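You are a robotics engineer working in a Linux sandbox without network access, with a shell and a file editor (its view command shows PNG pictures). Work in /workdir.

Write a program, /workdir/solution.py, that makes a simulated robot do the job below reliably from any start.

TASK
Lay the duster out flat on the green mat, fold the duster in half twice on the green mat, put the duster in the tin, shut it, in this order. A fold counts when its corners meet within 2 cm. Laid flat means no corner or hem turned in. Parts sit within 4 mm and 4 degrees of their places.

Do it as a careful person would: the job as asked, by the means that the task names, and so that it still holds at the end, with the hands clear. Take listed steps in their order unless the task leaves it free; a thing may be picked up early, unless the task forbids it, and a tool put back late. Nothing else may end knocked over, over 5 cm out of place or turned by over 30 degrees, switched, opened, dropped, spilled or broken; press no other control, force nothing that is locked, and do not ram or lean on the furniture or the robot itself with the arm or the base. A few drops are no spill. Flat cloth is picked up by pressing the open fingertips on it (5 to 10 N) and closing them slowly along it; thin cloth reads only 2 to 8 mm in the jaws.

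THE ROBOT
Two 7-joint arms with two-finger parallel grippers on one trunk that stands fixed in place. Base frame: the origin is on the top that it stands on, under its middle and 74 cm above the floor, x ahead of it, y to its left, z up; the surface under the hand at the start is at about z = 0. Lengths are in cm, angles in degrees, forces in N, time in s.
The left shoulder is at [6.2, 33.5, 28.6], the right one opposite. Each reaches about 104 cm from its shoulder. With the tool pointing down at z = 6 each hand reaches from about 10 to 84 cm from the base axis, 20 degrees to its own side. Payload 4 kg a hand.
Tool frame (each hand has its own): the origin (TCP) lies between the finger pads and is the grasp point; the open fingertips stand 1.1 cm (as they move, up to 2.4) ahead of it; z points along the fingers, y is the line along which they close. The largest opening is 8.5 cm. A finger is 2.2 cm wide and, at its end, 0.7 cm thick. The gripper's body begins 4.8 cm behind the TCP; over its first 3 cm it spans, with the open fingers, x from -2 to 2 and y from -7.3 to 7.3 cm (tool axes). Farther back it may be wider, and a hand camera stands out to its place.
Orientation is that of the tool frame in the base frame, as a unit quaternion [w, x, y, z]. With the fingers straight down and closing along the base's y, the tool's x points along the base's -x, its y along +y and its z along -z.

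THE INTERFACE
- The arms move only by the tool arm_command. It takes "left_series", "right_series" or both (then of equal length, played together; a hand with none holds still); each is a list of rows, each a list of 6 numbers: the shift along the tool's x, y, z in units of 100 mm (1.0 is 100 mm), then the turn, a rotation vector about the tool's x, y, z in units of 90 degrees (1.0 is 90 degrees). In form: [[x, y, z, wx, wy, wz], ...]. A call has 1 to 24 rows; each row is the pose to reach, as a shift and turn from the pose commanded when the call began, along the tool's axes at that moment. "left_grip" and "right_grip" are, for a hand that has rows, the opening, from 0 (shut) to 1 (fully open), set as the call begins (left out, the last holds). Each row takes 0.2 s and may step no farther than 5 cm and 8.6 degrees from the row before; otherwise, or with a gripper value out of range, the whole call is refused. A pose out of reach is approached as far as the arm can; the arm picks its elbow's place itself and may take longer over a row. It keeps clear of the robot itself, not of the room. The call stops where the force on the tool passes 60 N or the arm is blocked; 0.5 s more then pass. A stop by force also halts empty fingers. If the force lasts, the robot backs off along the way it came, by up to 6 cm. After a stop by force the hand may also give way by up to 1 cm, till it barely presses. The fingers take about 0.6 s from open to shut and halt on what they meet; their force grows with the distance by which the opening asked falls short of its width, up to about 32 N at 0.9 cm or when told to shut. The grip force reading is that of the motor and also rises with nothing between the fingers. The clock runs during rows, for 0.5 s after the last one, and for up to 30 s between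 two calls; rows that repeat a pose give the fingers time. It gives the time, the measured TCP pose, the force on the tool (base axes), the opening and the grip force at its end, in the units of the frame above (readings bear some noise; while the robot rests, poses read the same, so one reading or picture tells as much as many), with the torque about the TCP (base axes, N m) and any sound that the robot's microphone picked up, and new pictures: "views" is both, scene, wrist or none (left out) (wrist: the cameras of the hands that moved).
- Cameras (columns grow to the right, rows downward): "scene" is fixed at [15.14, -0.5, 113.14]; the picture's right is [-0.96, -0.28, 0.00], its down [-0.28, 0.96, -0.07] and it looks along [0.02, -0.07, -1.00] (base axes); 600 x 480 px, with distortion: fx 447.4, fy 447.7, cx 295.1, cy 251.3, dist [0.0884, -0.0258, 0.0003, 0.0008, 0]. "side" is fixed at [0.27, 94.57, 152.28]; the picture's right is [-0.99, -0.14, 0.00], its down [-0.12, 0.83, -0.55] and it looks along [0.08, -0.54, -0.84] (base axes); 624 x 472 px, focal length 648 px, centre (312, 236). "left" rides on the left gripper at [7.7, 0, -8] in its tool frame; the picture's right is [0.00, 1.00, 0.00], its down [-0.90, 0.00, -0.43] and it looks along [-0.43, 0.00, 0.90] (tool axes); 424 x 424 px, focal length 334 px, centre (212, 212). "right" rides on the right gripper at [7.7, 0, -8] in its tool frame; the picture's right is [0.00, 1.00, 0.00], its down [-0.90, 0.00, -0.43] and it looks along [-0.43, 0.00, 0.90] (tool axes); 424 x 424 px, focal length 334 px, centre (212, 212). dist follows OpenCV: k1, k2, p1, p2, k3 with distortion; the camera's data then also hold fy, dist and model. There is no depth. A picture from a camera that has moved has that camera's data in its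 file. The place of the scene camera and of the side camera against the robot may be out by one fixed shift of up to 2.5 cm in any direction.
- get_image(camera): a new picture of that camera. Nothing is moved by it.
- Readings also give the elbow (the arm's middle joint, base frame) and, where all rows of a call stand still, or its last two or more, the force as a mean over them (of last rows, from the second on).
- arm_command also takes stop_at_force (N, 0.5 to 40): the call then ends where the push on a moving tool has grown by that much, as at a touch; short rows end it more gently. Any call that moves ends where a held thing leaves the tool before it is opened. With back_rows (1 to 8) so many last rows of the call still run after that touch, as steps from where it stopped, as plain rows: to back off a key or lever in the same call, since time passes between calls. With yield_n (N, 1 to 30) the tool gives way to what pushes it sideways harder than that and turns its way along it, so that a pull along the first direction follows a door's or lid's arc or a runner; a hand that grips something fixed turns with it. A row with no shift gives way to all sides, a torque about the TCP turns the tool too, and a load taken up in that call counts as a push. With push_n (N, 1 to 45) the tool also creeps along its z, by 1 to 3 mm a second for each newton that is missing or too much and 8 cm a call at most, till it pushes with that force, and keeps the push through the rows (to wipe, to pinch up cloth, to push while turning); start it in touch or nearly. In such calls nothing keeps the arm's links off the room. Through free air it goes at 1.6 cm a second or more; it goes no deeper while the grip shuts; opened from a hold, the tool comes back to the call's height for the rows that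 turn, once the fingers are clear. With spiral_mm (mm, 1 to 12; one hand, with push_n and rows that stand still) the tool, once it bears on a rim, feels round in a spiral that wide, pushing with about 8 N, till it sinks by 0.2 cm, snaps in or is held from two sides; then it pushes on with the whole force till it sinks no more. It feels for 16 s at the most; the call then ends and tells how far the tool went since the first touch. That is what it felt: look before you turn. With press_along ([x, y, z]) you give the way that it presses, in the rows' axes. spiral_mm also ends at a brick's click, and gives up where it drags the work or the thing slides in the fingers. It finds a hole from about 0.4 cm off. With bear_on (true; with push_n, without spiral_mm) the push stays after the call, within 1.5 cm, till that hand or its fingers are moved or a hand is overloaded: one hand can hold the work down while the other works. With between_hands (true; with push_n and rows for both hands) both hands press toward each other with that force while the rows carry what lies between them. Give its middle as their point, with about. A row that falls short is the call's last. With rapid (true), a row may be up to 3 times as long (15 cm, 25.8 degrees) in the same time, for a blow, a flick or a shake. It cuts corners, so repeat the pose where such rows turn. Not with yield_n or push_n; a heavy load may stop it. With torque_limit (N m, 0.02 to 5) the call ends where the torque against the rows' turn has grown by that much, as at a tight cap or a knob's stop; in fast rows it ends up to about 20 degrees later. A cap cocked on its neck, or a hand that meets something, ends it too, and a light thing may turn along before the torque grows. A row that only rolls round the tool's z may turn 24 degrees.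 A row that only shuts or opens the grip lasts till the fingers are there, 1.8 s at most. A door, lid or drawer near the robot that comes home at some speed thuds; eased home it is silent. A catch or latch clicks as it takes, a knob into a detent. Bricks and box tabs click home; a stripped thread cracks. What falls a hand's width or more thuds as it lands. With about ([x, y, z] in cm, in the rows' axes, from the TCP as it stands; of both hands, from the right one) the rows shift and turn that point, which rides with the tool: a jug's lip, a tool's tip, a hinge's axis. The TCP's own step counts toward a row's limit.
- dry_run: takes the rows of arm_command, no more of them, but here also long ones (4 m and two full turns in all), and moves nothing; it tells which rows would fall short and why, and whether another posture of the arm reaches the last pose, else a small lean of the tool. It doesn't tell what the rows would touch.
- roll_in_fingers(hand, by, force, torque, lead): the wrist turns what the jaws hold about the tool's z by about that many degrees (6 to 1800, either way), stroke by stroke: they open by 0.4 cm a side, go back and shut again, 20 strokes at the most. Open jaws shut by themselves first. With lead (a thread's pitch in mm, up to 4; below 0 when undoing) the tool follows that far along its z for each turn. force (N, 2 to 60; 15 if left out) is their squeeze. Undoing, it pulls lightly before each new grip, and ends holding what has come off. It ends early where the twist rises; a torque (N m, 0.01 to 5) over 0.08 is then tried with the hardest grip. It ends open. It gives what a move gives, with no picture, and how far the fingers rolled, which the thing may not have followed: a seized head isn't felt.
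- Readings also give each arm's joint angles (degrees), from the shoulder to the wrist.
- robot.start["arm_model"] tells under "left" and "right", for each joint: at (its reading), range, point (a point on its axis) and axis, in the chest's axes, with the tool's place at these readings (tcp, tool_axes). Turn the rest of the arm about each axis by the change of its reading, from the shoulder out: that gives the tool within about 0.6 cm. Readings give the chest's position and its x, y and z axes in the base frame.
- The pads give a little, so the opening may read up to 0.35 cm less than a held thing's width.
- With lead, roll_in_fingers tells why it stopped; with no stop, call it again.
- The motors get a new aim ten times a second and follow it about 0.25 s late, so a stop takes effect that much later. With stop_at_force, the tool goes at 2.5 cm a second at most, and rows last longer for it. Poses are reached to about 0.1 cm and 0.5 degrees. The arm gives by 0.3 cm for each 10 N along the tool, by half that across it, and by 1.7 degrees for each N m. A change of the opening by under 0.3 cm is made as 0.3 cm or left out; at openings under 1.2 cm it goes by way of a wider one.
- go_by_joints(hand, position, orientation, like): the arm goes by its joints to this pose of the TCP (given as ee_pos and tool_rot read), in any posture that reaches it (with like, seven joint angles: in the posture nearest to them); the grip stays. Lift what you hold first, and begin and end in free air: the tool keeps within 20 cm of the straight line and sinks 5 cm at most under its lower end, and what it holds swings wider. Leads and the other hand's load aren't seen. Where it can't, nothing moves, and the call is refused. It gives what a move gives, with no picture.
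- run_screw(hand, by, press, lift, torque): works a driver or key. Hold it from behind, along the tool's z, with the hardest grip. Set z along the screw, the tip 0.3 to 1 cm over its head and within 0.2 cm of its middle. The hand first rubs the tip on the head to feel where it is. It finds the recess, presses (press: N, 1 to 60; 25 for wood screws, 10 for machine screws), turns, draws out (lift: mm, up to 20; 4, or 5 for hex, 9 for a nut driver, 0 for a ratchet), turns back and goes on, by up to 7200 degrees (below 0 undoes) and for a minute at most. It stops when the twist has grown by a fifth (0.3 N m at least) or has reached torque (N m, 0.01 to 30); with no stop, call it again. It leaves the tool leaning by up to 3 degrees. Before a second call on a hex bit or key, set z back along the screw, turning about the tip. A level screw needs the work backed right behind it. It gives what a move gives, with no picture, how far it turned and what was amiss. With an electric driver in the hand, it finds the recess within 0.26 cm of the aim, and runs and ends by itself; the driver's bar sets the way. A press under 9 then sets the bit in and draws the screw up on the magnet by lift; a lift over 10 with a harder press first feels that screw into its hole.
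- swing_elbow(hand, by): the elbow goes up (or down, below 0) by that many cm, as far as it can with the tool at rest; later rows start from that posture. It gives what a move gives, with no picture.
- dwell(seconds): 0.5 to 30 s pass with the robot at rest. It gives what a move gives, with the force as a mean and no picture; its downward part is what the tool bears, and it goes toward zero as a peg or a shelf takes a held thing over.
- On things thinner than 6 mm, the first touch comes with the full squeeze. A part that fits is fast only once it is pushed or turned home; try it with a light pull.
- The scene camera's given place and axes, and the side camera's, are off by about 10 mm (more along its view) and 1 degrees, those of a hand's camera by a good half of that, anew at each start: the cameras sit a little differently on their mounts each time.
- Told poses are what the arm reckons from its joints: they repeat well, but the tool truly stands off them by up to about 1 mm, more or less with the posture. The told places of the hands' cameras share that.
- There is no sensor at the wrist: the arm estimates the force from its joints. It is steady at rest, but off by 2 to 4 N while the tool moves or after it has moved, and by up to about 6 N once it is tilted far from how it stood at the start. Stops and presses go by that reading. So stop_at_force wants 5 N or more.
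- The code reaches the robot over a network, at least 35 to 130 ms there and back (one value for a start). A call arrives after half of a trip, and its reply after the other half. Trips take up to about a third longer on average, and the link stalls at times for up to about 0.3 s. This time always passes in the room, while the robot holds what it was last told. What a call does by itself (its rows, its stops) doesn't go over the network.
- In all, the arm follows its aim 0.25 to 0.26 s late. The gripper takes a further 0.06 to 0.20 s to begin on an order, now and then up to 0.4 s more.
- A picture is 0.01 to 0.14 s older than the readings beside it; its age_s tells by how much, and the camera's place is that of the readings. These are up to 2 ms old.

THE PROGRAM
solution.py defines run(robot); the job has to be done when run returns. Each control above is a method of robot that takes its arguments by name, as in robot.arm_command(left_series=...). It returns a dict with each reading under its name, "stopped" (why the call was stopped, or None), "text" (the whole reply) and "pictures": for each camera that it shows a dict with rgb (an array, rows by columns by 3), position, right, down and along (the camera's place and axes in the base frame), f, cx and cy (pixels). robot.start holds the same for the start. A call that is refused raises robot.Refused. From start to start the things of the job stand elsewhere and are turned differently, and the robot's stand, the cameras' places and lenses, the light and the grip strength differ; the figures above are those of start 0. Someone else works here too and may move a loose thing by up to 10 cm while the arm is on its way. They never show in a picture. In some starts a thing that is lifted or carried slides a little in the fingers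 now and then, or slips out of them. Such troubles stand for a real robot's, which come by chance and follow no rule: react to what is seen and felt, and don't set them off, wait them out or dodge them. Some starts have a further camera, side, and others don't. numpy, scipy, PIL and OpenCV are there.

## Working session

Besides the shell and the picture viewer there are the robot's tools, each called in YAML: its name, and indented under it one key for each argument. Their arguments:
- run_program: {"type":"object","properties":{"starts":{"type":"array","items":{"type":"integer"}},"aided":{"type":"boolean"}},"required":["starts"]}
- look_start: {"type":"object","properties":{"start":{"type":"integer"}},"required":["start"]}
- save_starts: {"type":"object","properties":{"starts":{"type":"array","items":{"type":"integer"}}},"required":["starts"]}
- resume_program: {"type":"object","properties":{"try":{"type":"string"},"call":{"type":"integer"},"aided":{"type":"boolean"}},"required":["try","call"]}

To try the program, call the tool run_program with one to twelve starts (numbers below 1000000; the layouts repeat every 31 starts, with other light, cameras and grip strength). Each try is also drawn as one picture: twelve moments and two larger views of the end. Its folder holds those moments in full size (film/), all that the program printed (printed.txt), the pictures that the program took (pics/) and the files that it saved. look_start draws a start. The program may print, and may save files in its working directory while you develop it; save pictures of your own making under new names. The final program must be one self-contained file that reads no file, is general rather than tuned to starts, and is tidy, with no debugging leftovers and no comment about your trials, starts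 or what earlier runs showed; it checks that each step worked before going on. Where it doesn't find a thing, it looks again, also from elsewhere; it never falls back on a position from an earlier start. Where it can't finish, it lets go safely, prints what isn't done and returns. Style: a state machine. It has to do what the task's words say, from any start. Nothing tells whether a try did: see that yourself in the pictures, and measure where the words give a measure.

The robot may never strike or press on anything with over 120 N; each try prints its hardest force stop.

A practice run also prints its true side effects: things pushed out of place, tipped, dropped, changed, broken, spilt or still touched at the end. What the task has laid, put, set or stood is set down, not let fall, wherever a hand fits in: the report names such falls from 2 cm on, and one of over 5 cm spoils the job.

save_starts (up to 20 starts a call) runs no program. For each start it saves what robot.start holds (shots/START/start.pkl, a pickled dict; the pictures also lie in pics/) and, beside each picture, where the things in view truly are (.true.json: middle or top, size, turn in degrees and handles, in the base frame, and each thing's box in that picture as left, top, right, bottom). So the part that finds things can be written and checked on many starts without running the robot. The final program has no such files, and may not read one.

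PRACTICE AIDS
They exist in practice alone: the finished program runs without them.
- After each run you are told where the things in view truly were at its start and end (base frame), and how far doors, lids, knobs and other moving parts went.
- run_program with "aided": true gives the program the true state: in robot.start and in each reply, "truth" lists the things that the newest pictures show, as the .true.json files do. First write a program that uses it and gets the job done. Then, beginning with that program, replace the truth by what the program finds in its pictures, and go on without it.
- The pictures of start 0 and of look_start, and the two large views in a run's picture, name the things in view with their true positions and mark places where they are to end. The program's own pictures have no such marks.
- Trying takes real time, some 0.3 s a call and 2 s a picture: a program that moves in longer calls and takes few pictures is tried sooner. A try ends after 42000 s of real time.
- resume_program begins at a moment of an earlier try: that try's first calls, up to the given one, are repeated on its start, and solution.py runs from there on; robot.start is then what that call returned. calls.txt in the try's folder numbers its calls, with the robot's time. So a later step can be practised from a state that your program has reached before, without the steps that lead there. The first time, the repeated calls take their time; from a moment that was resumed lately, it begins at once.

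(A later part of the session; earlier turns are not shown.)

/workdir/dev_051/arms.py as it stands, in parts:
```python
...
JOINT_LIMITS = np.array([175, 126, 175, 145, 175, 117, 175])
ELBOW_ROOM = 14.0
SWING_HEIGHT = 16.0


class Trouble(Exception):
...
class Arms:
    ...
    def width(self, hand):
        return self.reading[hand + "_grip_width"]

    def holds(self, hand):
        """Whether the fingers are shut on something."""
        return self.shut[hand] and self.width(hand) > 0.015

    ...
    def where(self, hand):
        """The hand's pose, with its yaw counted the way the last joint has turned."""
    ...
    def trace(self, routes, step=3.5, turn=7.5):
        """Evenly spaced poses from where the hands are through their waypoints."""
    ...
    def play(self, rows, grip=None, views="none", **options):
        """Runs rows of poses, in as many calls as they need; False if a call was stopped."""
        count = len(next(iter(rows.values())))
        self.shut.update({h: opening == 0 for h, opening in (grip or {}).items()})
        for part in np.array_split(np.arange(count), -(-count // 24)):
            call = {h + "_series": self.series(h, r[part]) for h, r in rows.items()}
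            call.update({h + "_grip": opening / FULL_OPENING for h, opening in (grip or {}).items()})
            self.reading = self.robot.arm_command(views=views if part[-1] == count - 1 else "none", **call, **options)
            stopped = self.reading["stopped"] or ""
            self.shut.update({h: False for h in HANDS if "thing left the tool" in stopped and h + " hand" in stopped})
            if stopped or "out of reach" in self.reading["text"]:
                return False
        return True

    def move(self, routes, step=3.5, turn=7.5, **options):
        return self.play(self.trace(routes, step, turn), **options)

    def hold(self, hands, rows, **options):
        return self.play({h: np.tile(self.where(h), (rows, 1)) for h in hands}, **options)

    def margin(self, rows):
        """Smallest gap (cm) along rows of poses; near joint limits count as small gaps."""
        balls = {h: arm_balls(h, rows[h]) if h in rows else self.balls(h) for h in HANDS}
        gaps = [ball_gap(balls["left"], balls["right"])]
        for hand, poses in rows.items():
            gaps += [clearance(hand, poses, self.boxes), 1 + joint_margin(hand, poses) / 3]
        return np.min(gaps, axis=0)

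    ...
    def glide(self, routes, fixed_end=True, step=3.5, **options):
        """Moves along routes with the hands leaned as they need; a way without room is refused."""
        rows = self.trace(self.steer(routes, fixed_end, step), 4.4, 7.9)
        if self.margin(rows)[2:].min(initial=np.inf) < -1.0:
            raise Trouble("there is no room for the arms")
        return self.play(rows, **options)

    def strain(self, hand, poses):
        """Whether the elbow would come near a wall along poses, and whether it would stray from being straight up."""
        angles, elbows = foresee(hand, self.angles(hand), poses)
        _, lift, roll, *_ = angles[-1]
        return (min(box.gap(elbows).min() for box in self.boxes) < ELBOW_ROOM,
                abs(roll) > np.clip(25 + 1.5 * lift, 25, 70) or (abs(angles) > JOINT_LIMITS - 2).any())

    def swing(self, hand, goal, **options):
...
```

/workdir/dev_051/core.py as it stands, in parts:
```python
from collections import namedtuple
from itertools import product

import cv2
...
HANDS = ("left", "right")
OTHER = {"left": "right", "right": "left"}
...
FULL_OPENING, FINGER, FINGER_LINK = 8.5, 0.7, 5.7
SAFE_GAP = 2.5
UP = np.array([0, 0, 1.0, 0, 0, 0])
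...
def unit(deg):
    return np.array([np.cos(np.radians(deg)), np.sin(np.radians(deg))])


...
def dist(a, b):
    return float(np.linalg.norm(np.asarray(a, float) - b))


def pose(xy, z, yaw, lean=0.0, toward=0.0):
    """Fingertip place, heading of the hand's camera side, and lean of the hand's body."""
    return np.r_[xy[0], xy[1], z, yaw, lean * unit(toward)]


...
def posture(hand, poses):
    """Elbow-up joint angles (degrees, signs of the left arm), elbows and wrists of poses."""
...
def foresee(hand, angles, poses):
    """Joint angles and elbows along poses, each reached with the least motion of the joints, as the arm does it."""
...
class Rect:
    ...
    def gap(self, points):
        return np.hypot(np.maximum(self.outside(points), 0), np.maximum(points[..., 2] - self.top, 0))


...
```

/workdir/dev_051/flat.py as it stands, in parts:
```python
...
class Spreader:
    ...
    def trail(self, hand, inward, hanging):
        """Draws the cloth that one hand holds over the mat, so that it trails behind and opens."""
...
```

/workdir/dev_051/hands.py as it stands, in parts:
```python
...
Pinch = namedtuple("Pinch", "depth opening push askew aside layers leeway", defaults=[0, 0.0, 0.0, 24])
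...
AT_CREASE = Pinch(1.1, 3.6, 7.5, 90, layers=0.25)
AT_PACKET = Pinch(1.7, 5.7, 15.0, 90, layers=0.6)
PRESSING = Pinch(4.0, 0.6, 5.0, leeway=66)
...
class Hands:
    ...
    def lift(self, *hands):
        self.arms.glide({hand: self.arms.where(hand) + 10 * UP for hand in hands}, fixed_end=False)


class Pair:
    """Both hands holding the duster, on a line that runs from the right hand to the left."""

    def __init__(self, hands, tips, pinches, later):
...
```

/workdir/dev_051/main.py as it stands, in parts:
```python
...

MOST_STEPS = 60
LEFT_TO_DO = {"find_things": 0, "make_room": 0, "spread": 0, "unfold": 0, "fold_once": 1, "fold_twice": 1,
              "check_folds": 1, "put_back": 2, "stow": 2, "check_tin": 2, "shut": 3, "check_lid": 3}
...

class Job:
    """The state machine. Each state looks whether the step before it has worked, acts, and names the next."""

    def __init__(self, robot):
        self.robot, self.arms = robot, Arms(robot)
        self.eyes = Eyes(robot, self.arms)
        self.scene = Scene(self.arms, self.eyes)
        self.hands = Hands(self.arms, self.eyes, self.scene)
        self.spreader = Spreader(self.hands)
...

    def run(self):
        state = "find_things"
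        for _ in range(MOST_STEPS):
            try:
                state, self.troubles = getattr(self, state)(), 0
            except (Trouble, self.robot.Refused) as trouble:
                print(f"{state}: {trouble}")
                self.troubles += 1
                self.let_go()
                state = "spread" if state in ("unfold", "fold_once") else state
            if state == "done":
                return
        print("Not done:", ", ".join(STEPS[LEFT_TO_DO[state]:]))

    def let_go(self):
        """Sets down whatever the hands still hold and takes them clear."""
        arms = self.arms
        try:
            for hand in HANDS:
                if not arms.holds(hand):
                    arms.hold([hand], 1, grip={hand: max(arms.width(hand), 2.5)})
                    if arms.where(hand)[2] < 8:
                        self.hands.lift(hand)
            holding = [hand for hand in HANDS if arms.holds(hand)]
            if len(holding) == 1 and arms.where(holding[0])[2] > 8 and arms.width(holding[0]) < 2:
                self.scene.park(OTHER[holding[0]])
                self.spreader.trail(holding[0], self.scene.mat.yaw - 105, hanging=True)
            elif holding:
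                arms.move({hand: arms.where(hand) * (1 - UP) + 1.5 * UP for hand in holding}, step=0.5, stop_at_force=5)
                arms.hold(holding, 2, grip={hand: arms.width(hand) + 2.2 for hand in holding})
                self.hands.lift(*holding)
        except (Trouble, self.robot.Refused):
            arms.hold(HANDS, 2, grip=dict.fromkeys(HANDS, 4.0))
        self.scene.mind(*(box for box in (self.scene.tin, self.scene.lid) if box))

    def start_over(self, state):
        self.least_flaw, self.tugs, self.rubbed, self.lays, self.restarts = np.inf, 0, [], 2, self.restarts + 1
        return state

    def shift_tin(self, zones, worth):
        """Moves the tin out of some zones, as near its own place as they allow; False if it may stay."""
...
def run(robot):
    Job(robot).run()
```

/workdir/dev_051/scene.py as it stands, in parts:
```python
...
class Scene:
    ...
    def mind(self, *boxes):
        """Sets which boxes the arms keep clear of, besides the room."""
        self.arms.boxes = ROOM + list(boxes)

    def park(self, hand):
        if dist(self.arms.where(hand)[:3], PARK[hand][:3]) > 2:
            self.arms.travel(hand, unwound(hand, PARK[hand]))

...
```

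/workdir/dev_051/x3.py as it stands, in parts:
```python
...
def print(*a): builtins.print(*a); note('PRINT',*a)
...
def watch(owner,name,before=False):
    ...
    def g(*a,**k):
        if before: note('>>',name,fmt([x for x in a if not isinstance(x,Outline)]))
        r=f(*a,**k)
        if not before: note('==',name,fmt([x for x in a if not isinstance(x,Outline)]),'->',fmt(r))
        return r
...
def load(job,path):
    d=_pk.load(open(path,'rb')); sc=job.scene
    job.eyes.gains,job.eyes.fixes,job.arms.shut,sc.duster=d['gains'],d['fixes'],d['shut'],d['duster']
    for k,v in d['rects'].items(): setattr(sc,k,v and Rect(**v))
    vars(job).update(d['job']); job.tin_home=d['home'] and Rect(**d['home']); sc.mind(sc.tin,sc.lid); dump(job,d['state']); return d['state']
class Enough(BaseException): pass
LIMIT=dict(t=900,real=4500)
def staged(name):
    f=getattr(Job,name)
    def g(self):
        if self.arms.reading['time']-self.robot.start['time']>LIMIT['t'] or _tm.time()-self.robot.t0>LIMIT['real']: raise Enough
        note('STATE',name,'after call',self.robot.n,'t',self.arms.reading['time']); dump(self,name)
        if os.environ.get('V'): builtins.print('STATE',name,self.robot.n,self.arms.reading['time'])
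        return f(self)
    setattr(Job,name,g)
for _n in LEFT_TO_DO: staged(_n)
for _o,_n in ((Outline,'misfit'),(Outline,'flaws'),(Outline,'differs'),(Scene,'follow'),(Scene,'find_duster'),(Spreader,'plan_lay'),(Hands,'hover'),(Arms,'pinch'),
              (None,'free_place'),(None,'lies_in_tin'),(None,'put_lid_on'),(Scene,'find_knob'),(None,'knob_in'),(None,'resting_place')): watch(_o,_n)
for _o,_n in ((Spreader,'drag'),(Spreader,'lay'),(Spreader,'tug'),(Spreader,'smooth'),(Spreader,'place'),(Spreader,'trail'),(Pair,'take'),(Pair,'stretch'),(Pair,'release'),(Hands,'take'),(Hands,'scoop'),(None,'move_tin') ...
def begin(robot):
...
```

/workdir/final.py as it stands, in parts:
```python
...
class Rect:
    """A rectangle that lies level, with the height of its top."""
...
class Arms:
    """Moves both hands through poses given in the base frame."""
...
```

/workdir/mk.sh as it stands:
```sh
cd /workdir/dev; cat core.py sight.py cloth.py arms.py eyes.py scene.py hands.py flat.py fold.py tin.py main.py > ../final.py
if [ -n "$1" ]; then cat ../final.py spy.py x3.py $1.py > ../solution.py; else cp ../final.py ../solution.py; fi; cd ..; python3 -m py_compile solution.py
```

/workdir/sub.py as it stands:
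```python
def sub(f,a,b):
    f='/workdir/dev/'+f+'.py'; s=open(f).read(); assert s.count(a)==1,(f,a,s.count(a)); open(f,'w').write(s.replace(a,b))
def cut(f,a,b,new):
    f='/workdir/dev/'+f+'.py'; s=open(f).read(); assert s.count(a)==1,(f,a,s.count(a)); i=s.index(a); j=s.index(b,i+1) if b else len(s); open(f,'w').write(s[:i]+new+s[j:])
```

```bash
cd /workdir; grep -A12 Traceback runs/041_start1/log.txt | tail -4 | cut -c1-200; cat > e1.py <<'E'
from sub import *
sub('hands','AT_PACKET = Pinch(1.7, 5.7, 15.0, 90, layers=0.6)','AT_PACKET = Pinch(1.7, 5.7, 22.0, 90, layers=0.6)')
sub('core','from collections import namedtuple\n','from collections import namedtuple\nfrom contextlib import suppress\n')
sub('arms','''call.update({h + "_grip": opening / FULL_OPENING for''','''call.update({h + "_grip": min(opening / FULL_OPENING, 1) for''')
sub('arms','''SWING_HEIGHT = 16.0
''','''SWING_HEIGHT = 16.0
OPEN_SPACE = {"left": (30, 20, 25), "right": (32, -12, 25)}
''')
sub('arms','''        """Whether the elbow would come near a wall along poses, and whether it would stray from being straight up."""
        angles, elbows = foresee(hand, self.angles(hand), poses)
        _, lift, roll, *_ = angles[-1]
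        return (min(box.gap(elbows).min() for box in self.boxes) < ELBOW_ROOM,
                abs(roll) > np.clip(25 + 1.5 * lift, 25, 70) or (abs(angles) > JOINT_LIMITS - 2).any())
''','''        """Whether the elbow would come near a wall along poses, and whether the arm would leave its usual posture."""
        angles, elbows = foresee(hand, self.angles(hand), poses)
        _, lift, roll, _, _, wrist, _ = angles[-1]
        return (min(box.gap(elbows).min() for box in self.boxes) < ELBOW_ROOM,
                abs(roll) > np.clip(25 + 1.5 * lift, 25, 70) or wrist < 0 or (abs(angles) > JOINT_LIMITS - 2).any())

    def retreat(self, hand):
        """Takes a hand that is hemmed in up and aside, by the way that has most room and strains the arm least."""
        def merit(rows):
            angles, elbows = foresee(hand, self.angles(hand), rows[hand])
            gaps = np.min([self.margin(rows), *(box.gap(elbows) - ELBOW_ROOM / 2 for box in self.boxes)], axis=0)
            beyond = np.maximum(abs(angles) - JOINT_LIMITS, 0).max()
            return np.minimum(gaps, SAFE_GAP).mean() - beyond / 2 - dist(rows[hand][-1, :3], OPEN_SPACE[hand]) / 20

        start = self.where(hand)
        ways = [self.trace({hand: [start + 1.5 * UP, start + pose(10 * unit(way), rise, 0)]}, 2.0)
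                for way, rise in product(range(0, 360, 45), (4, 10))]
        self.play(max(ways, key=merit), stop_at_force=15)
''')
sub('hands','''        self.arms.glide({hand: self.arms.where(hand) + 10 * UP for hand in hands}, fixed_end=False)
''','''        try:
            self.arms.glide({hand: self.arms.where(hand) + 10 * UP for hand in hands}, fixed_end=False)
        except Trouble:
            for hand in hands:
                self.arms.retreat(hand)
''')
cut('main','MOST_STEPS = 60','class Job:','''MOST_SECONDS, MOST_TROUBLES = 1900, 8
STEPS = {"laying the duster flat on the mat": ("find_things", "make_room", "spread", "unfold"),
         "folding it twice": ("fold_once", "fold_twice", "check_folds"),
         "putting it in the tin": ("put_back", "stow", "check_tin"),
         "shutting the tin": ("shut", "check_lid")}


''')
cut('main','    def run(self):','    def start_over(self','''    def run(self):
        state, mishaps = "find_things", (Trouble, self.robot.Refused)
        while state != "done" and self.troubles < MOST_TROUBLES and self.arms.reading["time"] < MOST_SECONDS:
            try:
                state, self.troubles = getattr(self, state)(), 0
            except mishaps as trouble:
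                print(f"{state}: {trouble}")
                self.troubles += 1
                for remedy in (self.clear_empty_hands, self.trail_out, self.set_down):
                    with suppress(*mishaps):
                        remedy()
                state = "spread" if state in ("unfold", "fold_once") else state
        if state != "done":
            reached = [state in states for states in STEPS.values()].index(True)
            print("Not done:", ", ".join(list(STEPS)[reached:]))

    def holding(self):
        return [hand for hand in HANDS if self.arms.holds(hand)]

    def clear_empty_hands(self):
        arms = self.arms
        for hand in HANDS:
            if not arms.holds(hand):
                arms.hold([hand], 1, grip={hand: max(arms.width(hand), 2.5)})
                if arms.where(hand)[2] < 8:
                    self.hands.lift(hand)
                elif self.troubles > 2:
                    arms.retreat(hand)

    def trail_out(self):
        """Lays a duster that hangs from one hand down on the mat."""
        holding = self.holding()
        if len(holding) == 1 and self.arms.where(holding[0])[2] > 8 and self.arms.width(holding[0]) < 2:
            self.scene.park(OTHER[holding[0]])
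            self.spreader.trail(holding[0], self.scene.mat.yaw - 105, hanging=True)

    def set_down(self):
        """Lowers what the hands still hold till it rests, lets go and takes them clear."""
        arms, holding = self.arms, self.holding()
        if holding:
            arms.move({hand: arms.where(hand) * (1 - UP) + 1.5 * UP for hand in holding}, step=0.5, stop_at_force=5)
            arms.hold(holding, 2, grip={hand: arms.width(hand) + 2.2 for hand in holding})
            self.hands.lift(*holding)
        self.scene.mind(*(box for box in (self.scene.tin, self.scene.lid) if box))

''')
sub('x3','for _n in LEFT_TO_DO: staged(_n)','for _n in sum(STEPS.values(),()): staged(_n)')
sub('x3',"(Job,'let_go')","(Job,'clear_empty_hands'),(Job,'trail_out'),(Job,'set_down'),(Arms,'retreat')")
E
python3 e1.py; cat > dev/s17.py <<'E'

LIMIT.update(t=1500,real=7500)
watch(None,'straighten_strip',True); watch(Spreader,'rub_out',True); watch(Job,'start_over',True)
_stow=Job.stow
def _stow2(self):
    LIMIT['look']=1
    try: return _stow(self)
    finally: LIMIT['look']=0
Job.stow=_stow2
E
sh mk.sh s17; sh ff.sh 3 8; cat dev/sight.py dev/cloth.py
```

```text
  File "solution.py", line 1484, in take_knob
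    raise Trouble("the lid's knob does not come into the fingers")
<run_path>.Trouble: the lid's knob does not come into the fingers

[3] find_things 0 0;make_room 22 31.4;make_room 31 45.6;spread 33 48.2;spread 52 75.2;spread 90 136.2;spread 103 153.6;spread 116 178.4;fold_once 123 194.8;fold_twice 150 241.2;check_folds 197 308.2;put_back 199 311.2;put_back 208 327.2;stow 210 329.8;check_tin 234 370.4;shut 236 372.6;check_lid 247 388.0;sim 394 cpu 24;
[8] find_things 0 0;make_room 22 31.4;make_room 31 46.2;spread 33 48.8;spread 52 76.2;spread 89 136.4;spread 102 153.8;fold_once 108 166.2;fold_twice 135 215.4;check_folds 182 282.4;put_back 184 285.4;put_back 193 301.6;stow 195 304.2;check_tin 219 343.0;shut 221 345.2;check_lid 231 363.2;sim 370 cpu 23;


# ---------------------------------------------------------------- pictures

CAMERA_PLACE = np.array([7.7, 0, -8.0])
CAMERA_AIM = np.array([-0.33, 0, 0.944])
MOUNT_ERROR = (0.5, 0.5, 0.7, 0.5, 0.5, 0.5)
MAT_SIDE = 37.1
TINT_LEVEL = {"yellow": 0.33, "green": 0.22, "blue": 0.25}
FIXED_BALLS = (np.vstack([np.linspace(a, b, 2 + int(dist(a, b) / 2)) for a, b, _ in FIXED_RODS]),
               np.hstack([np.full(2 + int(dist(a, b) / 2), r) for a, b, r in FIXED_RODS]))


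def white_gains(rgb):
    """Channel gains that make the greyish parts of a picture grey."""
    pixels = rgb.reshape(-1, 3).astype(float)
    top, low = pixels.max(1), pixels.min(1)
    greys = pixels[(top - low < 0.25 * top) & (top > 40) & (top < 245)]
    if len(greys) < 1000:
        return np.ones(3)
    return 1 / np.median(greys / greys.mean(1, keepdims=True), axis=0)


class Sight:
    """One picture: its camera, how yellow, green and blue it is, and where the robot hides the room."""

    def __init__(self, picture, gains, fix, balls, opening=None):
        self.told_place = np.array(picture["position"], float)
        self.told_axes = np.array([picture["right"], picture["down"], picture["along"]], float).T
        self.focal = np.array([picture["f"], picture.get("fy", picture["f"])], float)
        self.middle = np.array([picture["cx"], picture["cy"]], float)
        self.lens = picture.get("dist", (0,) * 5)
        self.correct(fix)
        r, g, b = cv2.GaussianBlur((picture["rgb"] * gains).astype(np.float32), (0, 0), 0.7).transpose(2, 0, 1)
        top = np.max([r, g, b], axis=0) + 10
        self.tint = {"yellow": np.minimum(r - b, 1.3 * (g - b)) / top, "green": np.minimum(g - r, 2 * (g - b)) / top,
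                     "blue": np.minimum(b - r, 1.6 * (b - g)) / top}
        self.clear = np.pad(np.ones(np.array(r.shape) - 6, np.uint8), 3)
        for centre, radius in zip(*balls):
            depth = (centre - self.place) @ self.axes[:, 2]
            if depth > max(radius, 0.5 * dist(centre, self.place)):
                size = radius * self.focal[0] * dist(centre, self.place) / depth**2
                cv2.circle(self.clear, self.pixels(centre).round().astype(int).tolist(), int(size), 0, -1)
        if opening is not None:
            rows, columns = np.indices(r.shape) - self.middle[::-1, None, None]
            self.clear[(rows > 25 + 3 * opening) & (abs(columns) > 13 * opening - 18) | (rows > 180)] = 0

    def correct(self, fix):
        """Shifts (cm) and turns (degrees) the camera in its own axes."""
        self.place = self.told_place + self.told_axes @ fix[:3]
        self.axes = self.told_axes @ Rot.from_rotvec(fix[3:], degrees=True).as_matrix()

    def pixels(self, points):
        p = (points - self.place) @ self.axes
        x, y = np.clip(np.moveaxis(p[..., :2] / np.maximum(p[..., 2:], 1e-3), -1, 0), -1.5, 1.5)
        k1, k2, p1, p2, k3 = self.lens
        r = np.minimum(x * x + y * y, 1.2)
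        gain = 1 + k1 * r + k2 * r**2 + k3 * r**3
        bent = [x * gain + 2 * p1 * x * y + p2 * (r + 2 * x * x), y * gain + p1 * (r + 2 * y * y) + 2 * p2 * x * y]
        return np.stack(bent, -1) * self.focal + self.middle

    def ground(self, pixels, z):
        """Where the rays of a hand camera's pixels meet the level z."""
        rays = np.c_[(pixels - self.middle) / self.focal, np.ones(len(pixels))] @ self.axes.T
        return self.place[:2] + rays[:, :2] * ((z - self.place[2]) / np.minimum(rays[:, 2:], -1e-3))

    def sample(self, points, colour, blue_hides):
        """Whether each point of a grid has the colour, and whether it can be seen."""
        at = self.pixels(points).astype(np.float32)
        clear = self.clear.copy()
        if colour == "yellow" and blue_hides:
            clear[cv2.dilate(np.uint8(self.tint["blue"] > TINT_LEVEL["blue"]), None, iterations=2) > 0] = 0
        return (cv2.remap(self.tint[colour], at, None, cv2.INTER_LINEAR) > TINT_LEVEL[colour],
                cv2.remap(clear, at, None, cv2.INTER_NEAREST) > 0)

    def outline(self, colour):
        """Pixels on the outer edges of a colour's large patches, where nothing lies over them."""
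        fine = np.uint8(cv2.resize(self.tint[colour], None, fx=3, fy=3) > TINT_LEVEL[colour])
        fine = cv2.morphologyEx(fine, cv2.MORPH_CLOSE, cv2.getStructuringElement(cv2.MORPH_ELLIPSE, (25, 25)))
        patches = cv2.findContours(fine, cv2.RETR_EXTERNAL, cv2.CHAIN_APPROX_NONE)[0]
        points = np.vstack([np.zeros((0, 2))] + [p[::8, 0] for p in patches if len(p) > 300]) / 3 - 1 / 3
        plain = self.clear.copy()
        for other in {"yellow", "blue"} - {colour}:
            plain[self.tint[other] > TINT_LEVEL[other]] = 0
        columns, rows = points.round().astype(int).T
        return points[cv2.erode(plain, None, iterations=4)[rows, columns] > 0]


class Chart:
    """A view of one colour from straight above, merged from sights."""

    def __init__(self, sights, colour, centre, reach, cell, z=0.3, blue_hides=True):
        self.cell, self.origin = cell, np.asarray(centre[:2], float) - reach
        steps = np.arange(0, 2 * reach, cell)
        self.xy = np.stack(np.meshgrid(steps, steps), -1) + self.origin
        points = np.dstack([self.xy, np.full(self.xy.shape[:2], z)])
        coloured, visible = np.array([s.sample(points, colour, blue_hides) for s in sights]).swapaxes(0, 1)
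        self.seen = visible.any(0)
        self.seen[[0, -1]] = self.seen[:, [0, -1]] = False
        self.mask = self.seen & (coloured | ~visible).all(0)

    def places(self, cells):
        return self.origin + np.asarray(cells) * self.cell

    def read(self, grid, xy):
        cells = np.clip(np.round((np.asarray(xy) - self.origin) / self.cell).astype(int), 0, len(grid) - 1)
        return grid[cells[..., 1], cells[..., 0]]

    def disc(self, radius):
        n = int(round(radius / self.cell))
        return np.uint8(np.hypot(*np.mgrid[-n:n + 1, -n:n + 1]) <= n + 0.3)

    def keep_largest(self, gap):
        """Drops all but the largest patch, with its narrow gaps and its holes filled."""
        closed = cv2.morphologyEx(np.uint8(self.mask), cv2.MORPH_CLOSE, self.disc(gap))
        patches = cv2.findContours(closed, cv2.RETR_EXTERNAL, cv2.CHAIN_APPROX_NONE)[0]
        self.rim, filled = np.zeros((0, 2)), np.zeros_like(closed)
        if patches:
            rim = max(patches, key=cv2.contourArea)
            self.rim = self.places(rim[:, 0])
            cv2.drawContours(filled, [rim], 0, 1, -1)
        self.mask = filled > 0
        self.area = self.mask.sum() * self.cell**2
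        return self


def bounding(points, top=0.0):
    centre, size, yaw = cv2.minAreaRect(np.float32(points))
    return Rect(centre, yaw, size, top)


def calibrate(sights, mat):
    """The mat, and each hand camera's small offset on its mount, from the mat's edges in several sights."""
    edges = [(hand, s, s.outline("green")) for hand, s in sights]
    edges = [(hand, s, e[abs(mat.outside(s.ground(e, mat.top))) < 2.5]) for hand, s, e in edges]

    def unpack(v):
        return Rect(v[:2], v[2], v[3:5], mat.top), {"left": v[5:11], "right": v[11:]}

    def misfit(v, limit):
        rect, fixes = unpack(v)
        parts = [v[5:] / np.tile(MOUNT_ERROR, 2), [7 * (rect.size.mean() - MAT_SIDE)]]
        for hand, s, e in edges:
            s.correct(fixes[hand])
            parts.append(limit * np.tanh(rect.outside(s.ground(e, rect.top)) / limit) / 0.6)
        return np.hstack(parts)

    v = np.r_[mat.centre, mat.yaw, mat.size, np.zeros(12)]
    for limit in (2.0, 0.3):
        v = least_squares(misfit, v, args=(limit,), max_nfev=40).x
    return unpack(v)


def find_squares(sights, side, centre, reach, least):
    """Blue squares near a place, best first, each with whether it has a knob in its middle."""
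    chart, cloth = (Chart(sights, colour, centre, reach + side, 0.5, 2.0, False) for colour in ("blue", "yellow"))
    plain = chart.seen & ~chart.mask & ~cloth.mask
    votes = np.float32(chart.mask) - plain
    offsets = np.stack(np.meshgrid(*[np.arange(-32, 33) * chart.cell] * 2), -1)
    yaws, scores = np.arange(0, 90, 6), []
    for yaw in yaws:
        outside = Rect((0, 0), yaw, side).outside(offsets)
        kernel = (outside < 0) - 0.5 * ((outside > 1) & (outside < 3.5))
        scores.append(cv2.filter2D(votes, -1, kernel / (outside < 0).sum(), borderType=cv2.BORDER_CONSTANT))
    scores, found = np.array(scores) * (np.linalg.norm(chart.xy - centre, axis=-1) < reach), []
    while len(found) < 2 and scores.max() > least:
        k, row, column = np.unravel_index(scores.argmax(), scores.shape)
        square = Rect(chart.xy[row, column], yaws[k], side)
        scores[:, square.outside(chart.xy) < 0.35 * side] = 0
        middle = np.linalg.norm(chart.xy - square.centre, axis=-1) < 4
        found.append((square, (middle & plain).sum() * chart.cell**2 > 2))
    return found


def knob_in(sight, centre, reach):
    """The place of the roundest knob-sized gap in a blue patch, or None."""
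    chart, cloth = (Chart([sight], colour, centre, reach, 0.15, 6.5, False) for colour in ("blue", "yellow"))
    blue = cv2.morphologyEx(np.uint8(chart.mask), cv2.MORPH_CLOSE, chart.disc(0.4))
    count, labels = cv2.connectedComponents(1 - blue, connectivity=4)
    knobs = []
    for gap in (labels == k for k in range(1, count)):
        area = gap.sum() * chart.cell**2
        if 2.5 < area < 13 and cloth.mask[gap].mean() < 0.3:
            middle, radius = cv2.minEnclosingCircle(np.float32(chart.xy[gap]))
            knobs.append((area / (np.pi * radius**2), middle))
    roundness, middle = max(knobs, default=(0, None))
    return np.array(middle) if roundness > 0.55 else None


def fit_box(sights, guess, top):
    """Fits the outline of a blue box to the sights; gives it with the share of its outline that fits."""
    levels = np.linspace(0, top, 5)
    rays = np.hstack([[s.ground(e, z) for z in levels] for s in sights for e in [s.outline("blue")]])
    rays = rays[:, abs(guess.outside(rays).min(0)) < 2.5]
    if rays.shape[1] < 30:
        return guess, 0.0

    def misfit(v):
        return np.r_[Rect(v[:2], v[2], v[3]).outside(rays).min(0), v[3] - guess.size[0]]

    v = np.r_[guess.centre, guess.yaw, guess.size[0]]
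    for scale in (0.6, 0.08):
        v = least_squares(misfit, v, loss="cauchy", f_scale=scale, max_nfev=40).x
    box = Rect(v[:2], v[2], v[3], top)
    fitting = rays[-1, abs(misfit(v)[:-1]) < 0.2] - box.centre
    return box, len(np.unique(np.degrees(np.arctan2(fitting[:, 1], fitting[:, 0])) // 15)) / 24


# ---------------------------------------------------------------- the duster's outline

SIDE = 27.8
HEM, DIAGONAL = 27.3, 39.1
FOLDED = SIDE / 2 + 0.2
RIM_STEP = 0.1


class Tip:
    """A point of the outline that juts out; quality tells how much it looks like a plain corner."""

    def __init__(self, place, inward, quality):
        self.place, self.inward, self.quality = place, inward, quality


def line_through(points):
    """Middle of points and their direction, from the first to the last."""
    middle = points.mean(0)
    along = np.linalg.svd(points - middle, full_matrices=False)[2][0]
    return middle, along * np.sign(along @ (points[-1] - points[0]))


def cross(a, b):
    return a[..., 0] * b[..., 1] - a[..., 1] * b[..., 0]


class Outline(Chart):
    """The duster as seen from above: its rim, anticlockwise in even steps, and its tips."""

    def __init__(self, sights, centre, reach, z=0.3, blue_hides=True):
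        super().__init__(sights, "yellow", centre, reach, RIM_STEP, z, blue_hides)
        self.keep_largest(RIM_STEP)
        self.tips, self.open = [], np.zeros(len(self.rim), bool)
        if self.area > 4:
            rim = gaussian_filter1d(self.rim[::-1], 1.5, axis=0, mode="wrap")
            walked = np.r_[0, np.linalg.norm(np.diff(rim, axis=0), axis=1).cumsum()]
            self.rim = np.c_[tuple(np.interp(np.arange(0, walked[-1], RIM_STEP), walked, c) for c in rim.T)]
            self.open = self.read(cv2.erode(np.uint8(self.seen | self.mask), self.disc(0.4), borderValue=0), self.rim) > 0
            self.centre = self.xy[self.mask].mean(0)
            self.find_tips()

    def stretch(self, first, last):
        return np.arange(first, last) % len(self.rim)

    def find_tips(self):
        before, after = self.rim - np.roll(self.rim, 12, 0), np.roll(self.rim, -12, 0) - self.rim
        turn = np.degrees(np.arctan2(cross(before, after), (before * after).sum(1)))
        for i in np.flatnonzero((turn > 32) & (turn == maximum_filter1d(turn, 25, mode="wrap"))):
            if not self.open[self.stretch(i - 20, i + 20)].all():
                continue
            (a, to_tip), (b, away) = (line_through(self.rim[self.stretch(i + k, i + k + 17)]) for k in (-21, 5))
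            angle = 180 - np.degrees(np.arctan2(cross(to_tip, away), to_tip @ away))
            apex = a + to_tip * cross(b - a, away) / max(cross(to_tip, away), 0.2)
            blunt = np.linalg.norm(self.rim[self.stretch(i - 5, i + 6)] - apex, axis=1).min()
            quality = np.exp(-((angle - 88) / 26)**2 - (max(blunt - 0.2, 0) / 0.3)**2)
            self.tips.append(Tip(apex if blunt < 0.4 else self.rim[i], heading(away - to_tip), quality))

    def fit(self, size):
        """The rectangle of a size whose sides follow most of the outline without cutting through it."""
        rim, half = self.rim[self.open | (self.open.sum() < 30)][::3], np.asarray(size) / 2
        tries = []
        for yaw in range(0, 180, 2):
            axes = np.array([unit(yaw), unit(yaw + 90)])
            along = self.rim @ axes.T
            tries += [Rect(np.array(c) @ axes, yaw, size) for c in product(*zip(along.min(0) + half, along.max(0) - half))]
        gaps = np.array([rect.outside(rim) for rect in tries])
        best = tries[(np.exp(-(gaps / 0.5)**2) - 2 * (gaps > 0.8)).sum(1).argmax()]
        v = least_squares(lambda v: Rect(v[:2], v[2], size).outside(rim), np.r_[best.centre, best.yaw],
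                          loss="cauchy", f_scale=0.3, max_nfev=20).x
        return Rect(v[:2], v[2], size)

    def tip_near(self, place, within):
        """The most corner-like tip near a place, if there is one."""
        return max((t for t in self.tips if dist(t.place, place) < within), key=lambda t: t.quality, default=None)

    def corner_tips(self, rect):
        """The tips at a rectangle's corners; where none is seen, the corner or the outline's nearest point stands in."""
        tips = []
        for k, corner in enumerate(rect.corners()):
            tip, gaps = self.tip_near(corner, 3.5), np.linalg.norm(self.rim - corner, axis=1)
            place = tip.place if tip and tip.quality > 0.3 else self.rim[gaps.argmin()] if self.open[gaps.argmin()] else corner
            tips.append(Tip(place, rect.yaw + 225 + 90 * k, tip.quality + 0.01 if tip else 0))
        return tips

    def share(self, rect):
        """The duster's area against a rectangle's, counting what is hidden of the rectangle as covered."""
        hidden = ~self.seen & ~self.mask & (rect.outside(self.xy) < 0)
        return (self.area + hidden.sum() * self.cell**2) / rect.size.prod()

    def farthest(self, direction):
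        """The point of the outline that lies farthest in a direction."""
        place = self.rim[(self.rim @ unit(direction)).argmax()]
        return Tip(place, heading(self.centre - place), 0)

    def rim_toward(self, place, direction):
        """Where a line from a place inside the outline leaves it."""
        offsets = self.rim - place
        return self.rim[(offsets @ unit(direction) / np.linalg.norm(offsets, axis=1)).argmax()]

    def between(self, a, b):
        """The length of the rim between two places on it, the shorter way round."""
        steps = abs(np.subtract(*(np.linalg.norm(self.rim - place, axis=1).argmin() for place in (a, b))))
        return min(steps, len(self.rim) - steps) * RIM_STEP

    def misfit(self, rect):
        """How far (cm) the outline falls short of a rectangle at the most, and how far it juts out of it."""
        gaps = rect.outside(self.rim[self.open])
        return -gaps.min(initial=0), gaps.max(initial=0)

    def flaws(self, tips):
        """By how much (cm) the diagonals between four tips fall short, and the outline bulges beyond them."""
        corners = np.array([tip.place for tip in tips])
        sides = np.roll(corners, -1, 0) - corners
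        beyond = cross(self.rim[self.open][:, None] - corners, sides) / np.maximum(np.linalg.norm(sides, axis=1), 1)
        return DIAGONAL - np.linalg.norm(corners[:2] - corners[2:], axis=1).min(), beyond.max(initial=0)

    def differs(self, earlier):
        """Whether this outline, as far as it is seen, is not where an earlier one was."""
        rims = [self.rim[self.open][::5], earlier.rim[earlier.open][::5]]
        rims[1] = rims[1][self.read(cv2.erode(np.uint8(self.seen), self.disc(1.0)), rims[1]) > 0]
        rims[0] = rims[0][earlier.read(cv2.erode(np.uint8(earlier.seen), self.disc(1.0)), rims[0]) > 0]
        if not len(self.rim):
            return True
        gaps = np.hstack([np.linalg.norm(a[:, None] - b[::3], axis=-1).min(1) for a, b in zip(rims, (earlier.rim, self.rim))])
        return len(gaps) > 0 and np.mean(gaps > 1.5) > 0.35
```

```bash
cd /workdir; cat > t60.py <<'E'
import pickle,sys,time,numpy as np
import final as S
for run,n,st in (('051_start443',151,127),('051_start451',213,213),('051_start445',203,203),('051_start459',217,217)):
    import glob
    f=max([g for g in glob.glob(f'runs/{run}/r*.pkl') if int(g[-7:-4])<=n+3])
    r=pickle.load(open(f,'rb')); d=pickle.load(open(f'runs/{run}/state{st:03d}.pk','rb'))
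    class R: start=r
    a=S.Arms(R); a.boxes=S.ROOM+[S.Rect(**d['rects'][k]) for k in('tin','lid')]
    def play(rows,**k):
        p=rows['right']; q,e=S.foresee('right',a.angles('right'),p)
        print(run,f[-8:],a.where('right').round(1),'->',p[-1].round(1),a.margin(rows).round(1),q[-1].round(),e[-1].round())
    a.play=play; t=time.time(); a.retreat('right'); print(round(time.time()-t,2))
E
python3 t60.py; awk 'length>135' final.py | wc -l; awk '{print length}' final.py | sort -n | tail -5; python3 -m pyflakes final.py 2>&1 | head
```

```text
051_start443 r154.pkl [ 6.7 -1.1  1.  -4.9 31.7 -2.9] -> [16.7 -1.1 11.  -4.9 31.7 -2.9] [0.7 1.8 3.  3.8 4.5 5.4 6.7 8.1] [-53.  32.  -8. 111.  32.  63.  29.] [ 19. -15.  64.]
0.08
051_start451 r213.pkl [ 47.3 -10.3  20.8  83.9  -0.7  -0.3] -> [ 37.3 -10.3  24.8  83.9  -0.7  -0.3] [10.7 12.4 14.1 15.7 16.1 15.5 14.9] [   6.   70.  125.   99.  118. -118. -157.] [ 45. -37.  43.]
0.08
051_start445 r199.pkl [ 52.2 -22.7   2.   35.6  -9.5  13.1] -> [ 45.1 -15.7  12.   35.6  -9.5  13.1] [-1.3 -0.5  0.8  2.   3.2  4.4  5.6  6.8] [   7.   47.   72.  107.  119.  -78. -128.] [ 37. -37.  57.]
0.08
051_start459 r217.pkl [ 49.  -10.2  22.8  80.5  -1.3  -3.1] -> [ 39.  -10.2  26.8  80.5  -1.3  -3.1] [ 9.1 10.8 12.5 14.1 15.8 16.  15.9] [   8.   69.  127.   96.  117. -118. -158.] [ 45. -38.  44.]
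0.08
1
127
127
128
130
136
python3.13: No module named pyflakes
```

```bash
cd /workdir; rm -rf dev_052; cp -r dev dev_052; sh mk.sh s17; python3 -c "print([1023+(5*k)%31 for k in range(12)])"
```

```text
[1023, 1028, 1033, 1038, 1043, 1048, 1053, 1027, 1032, 1037, 1042, 1047]
```

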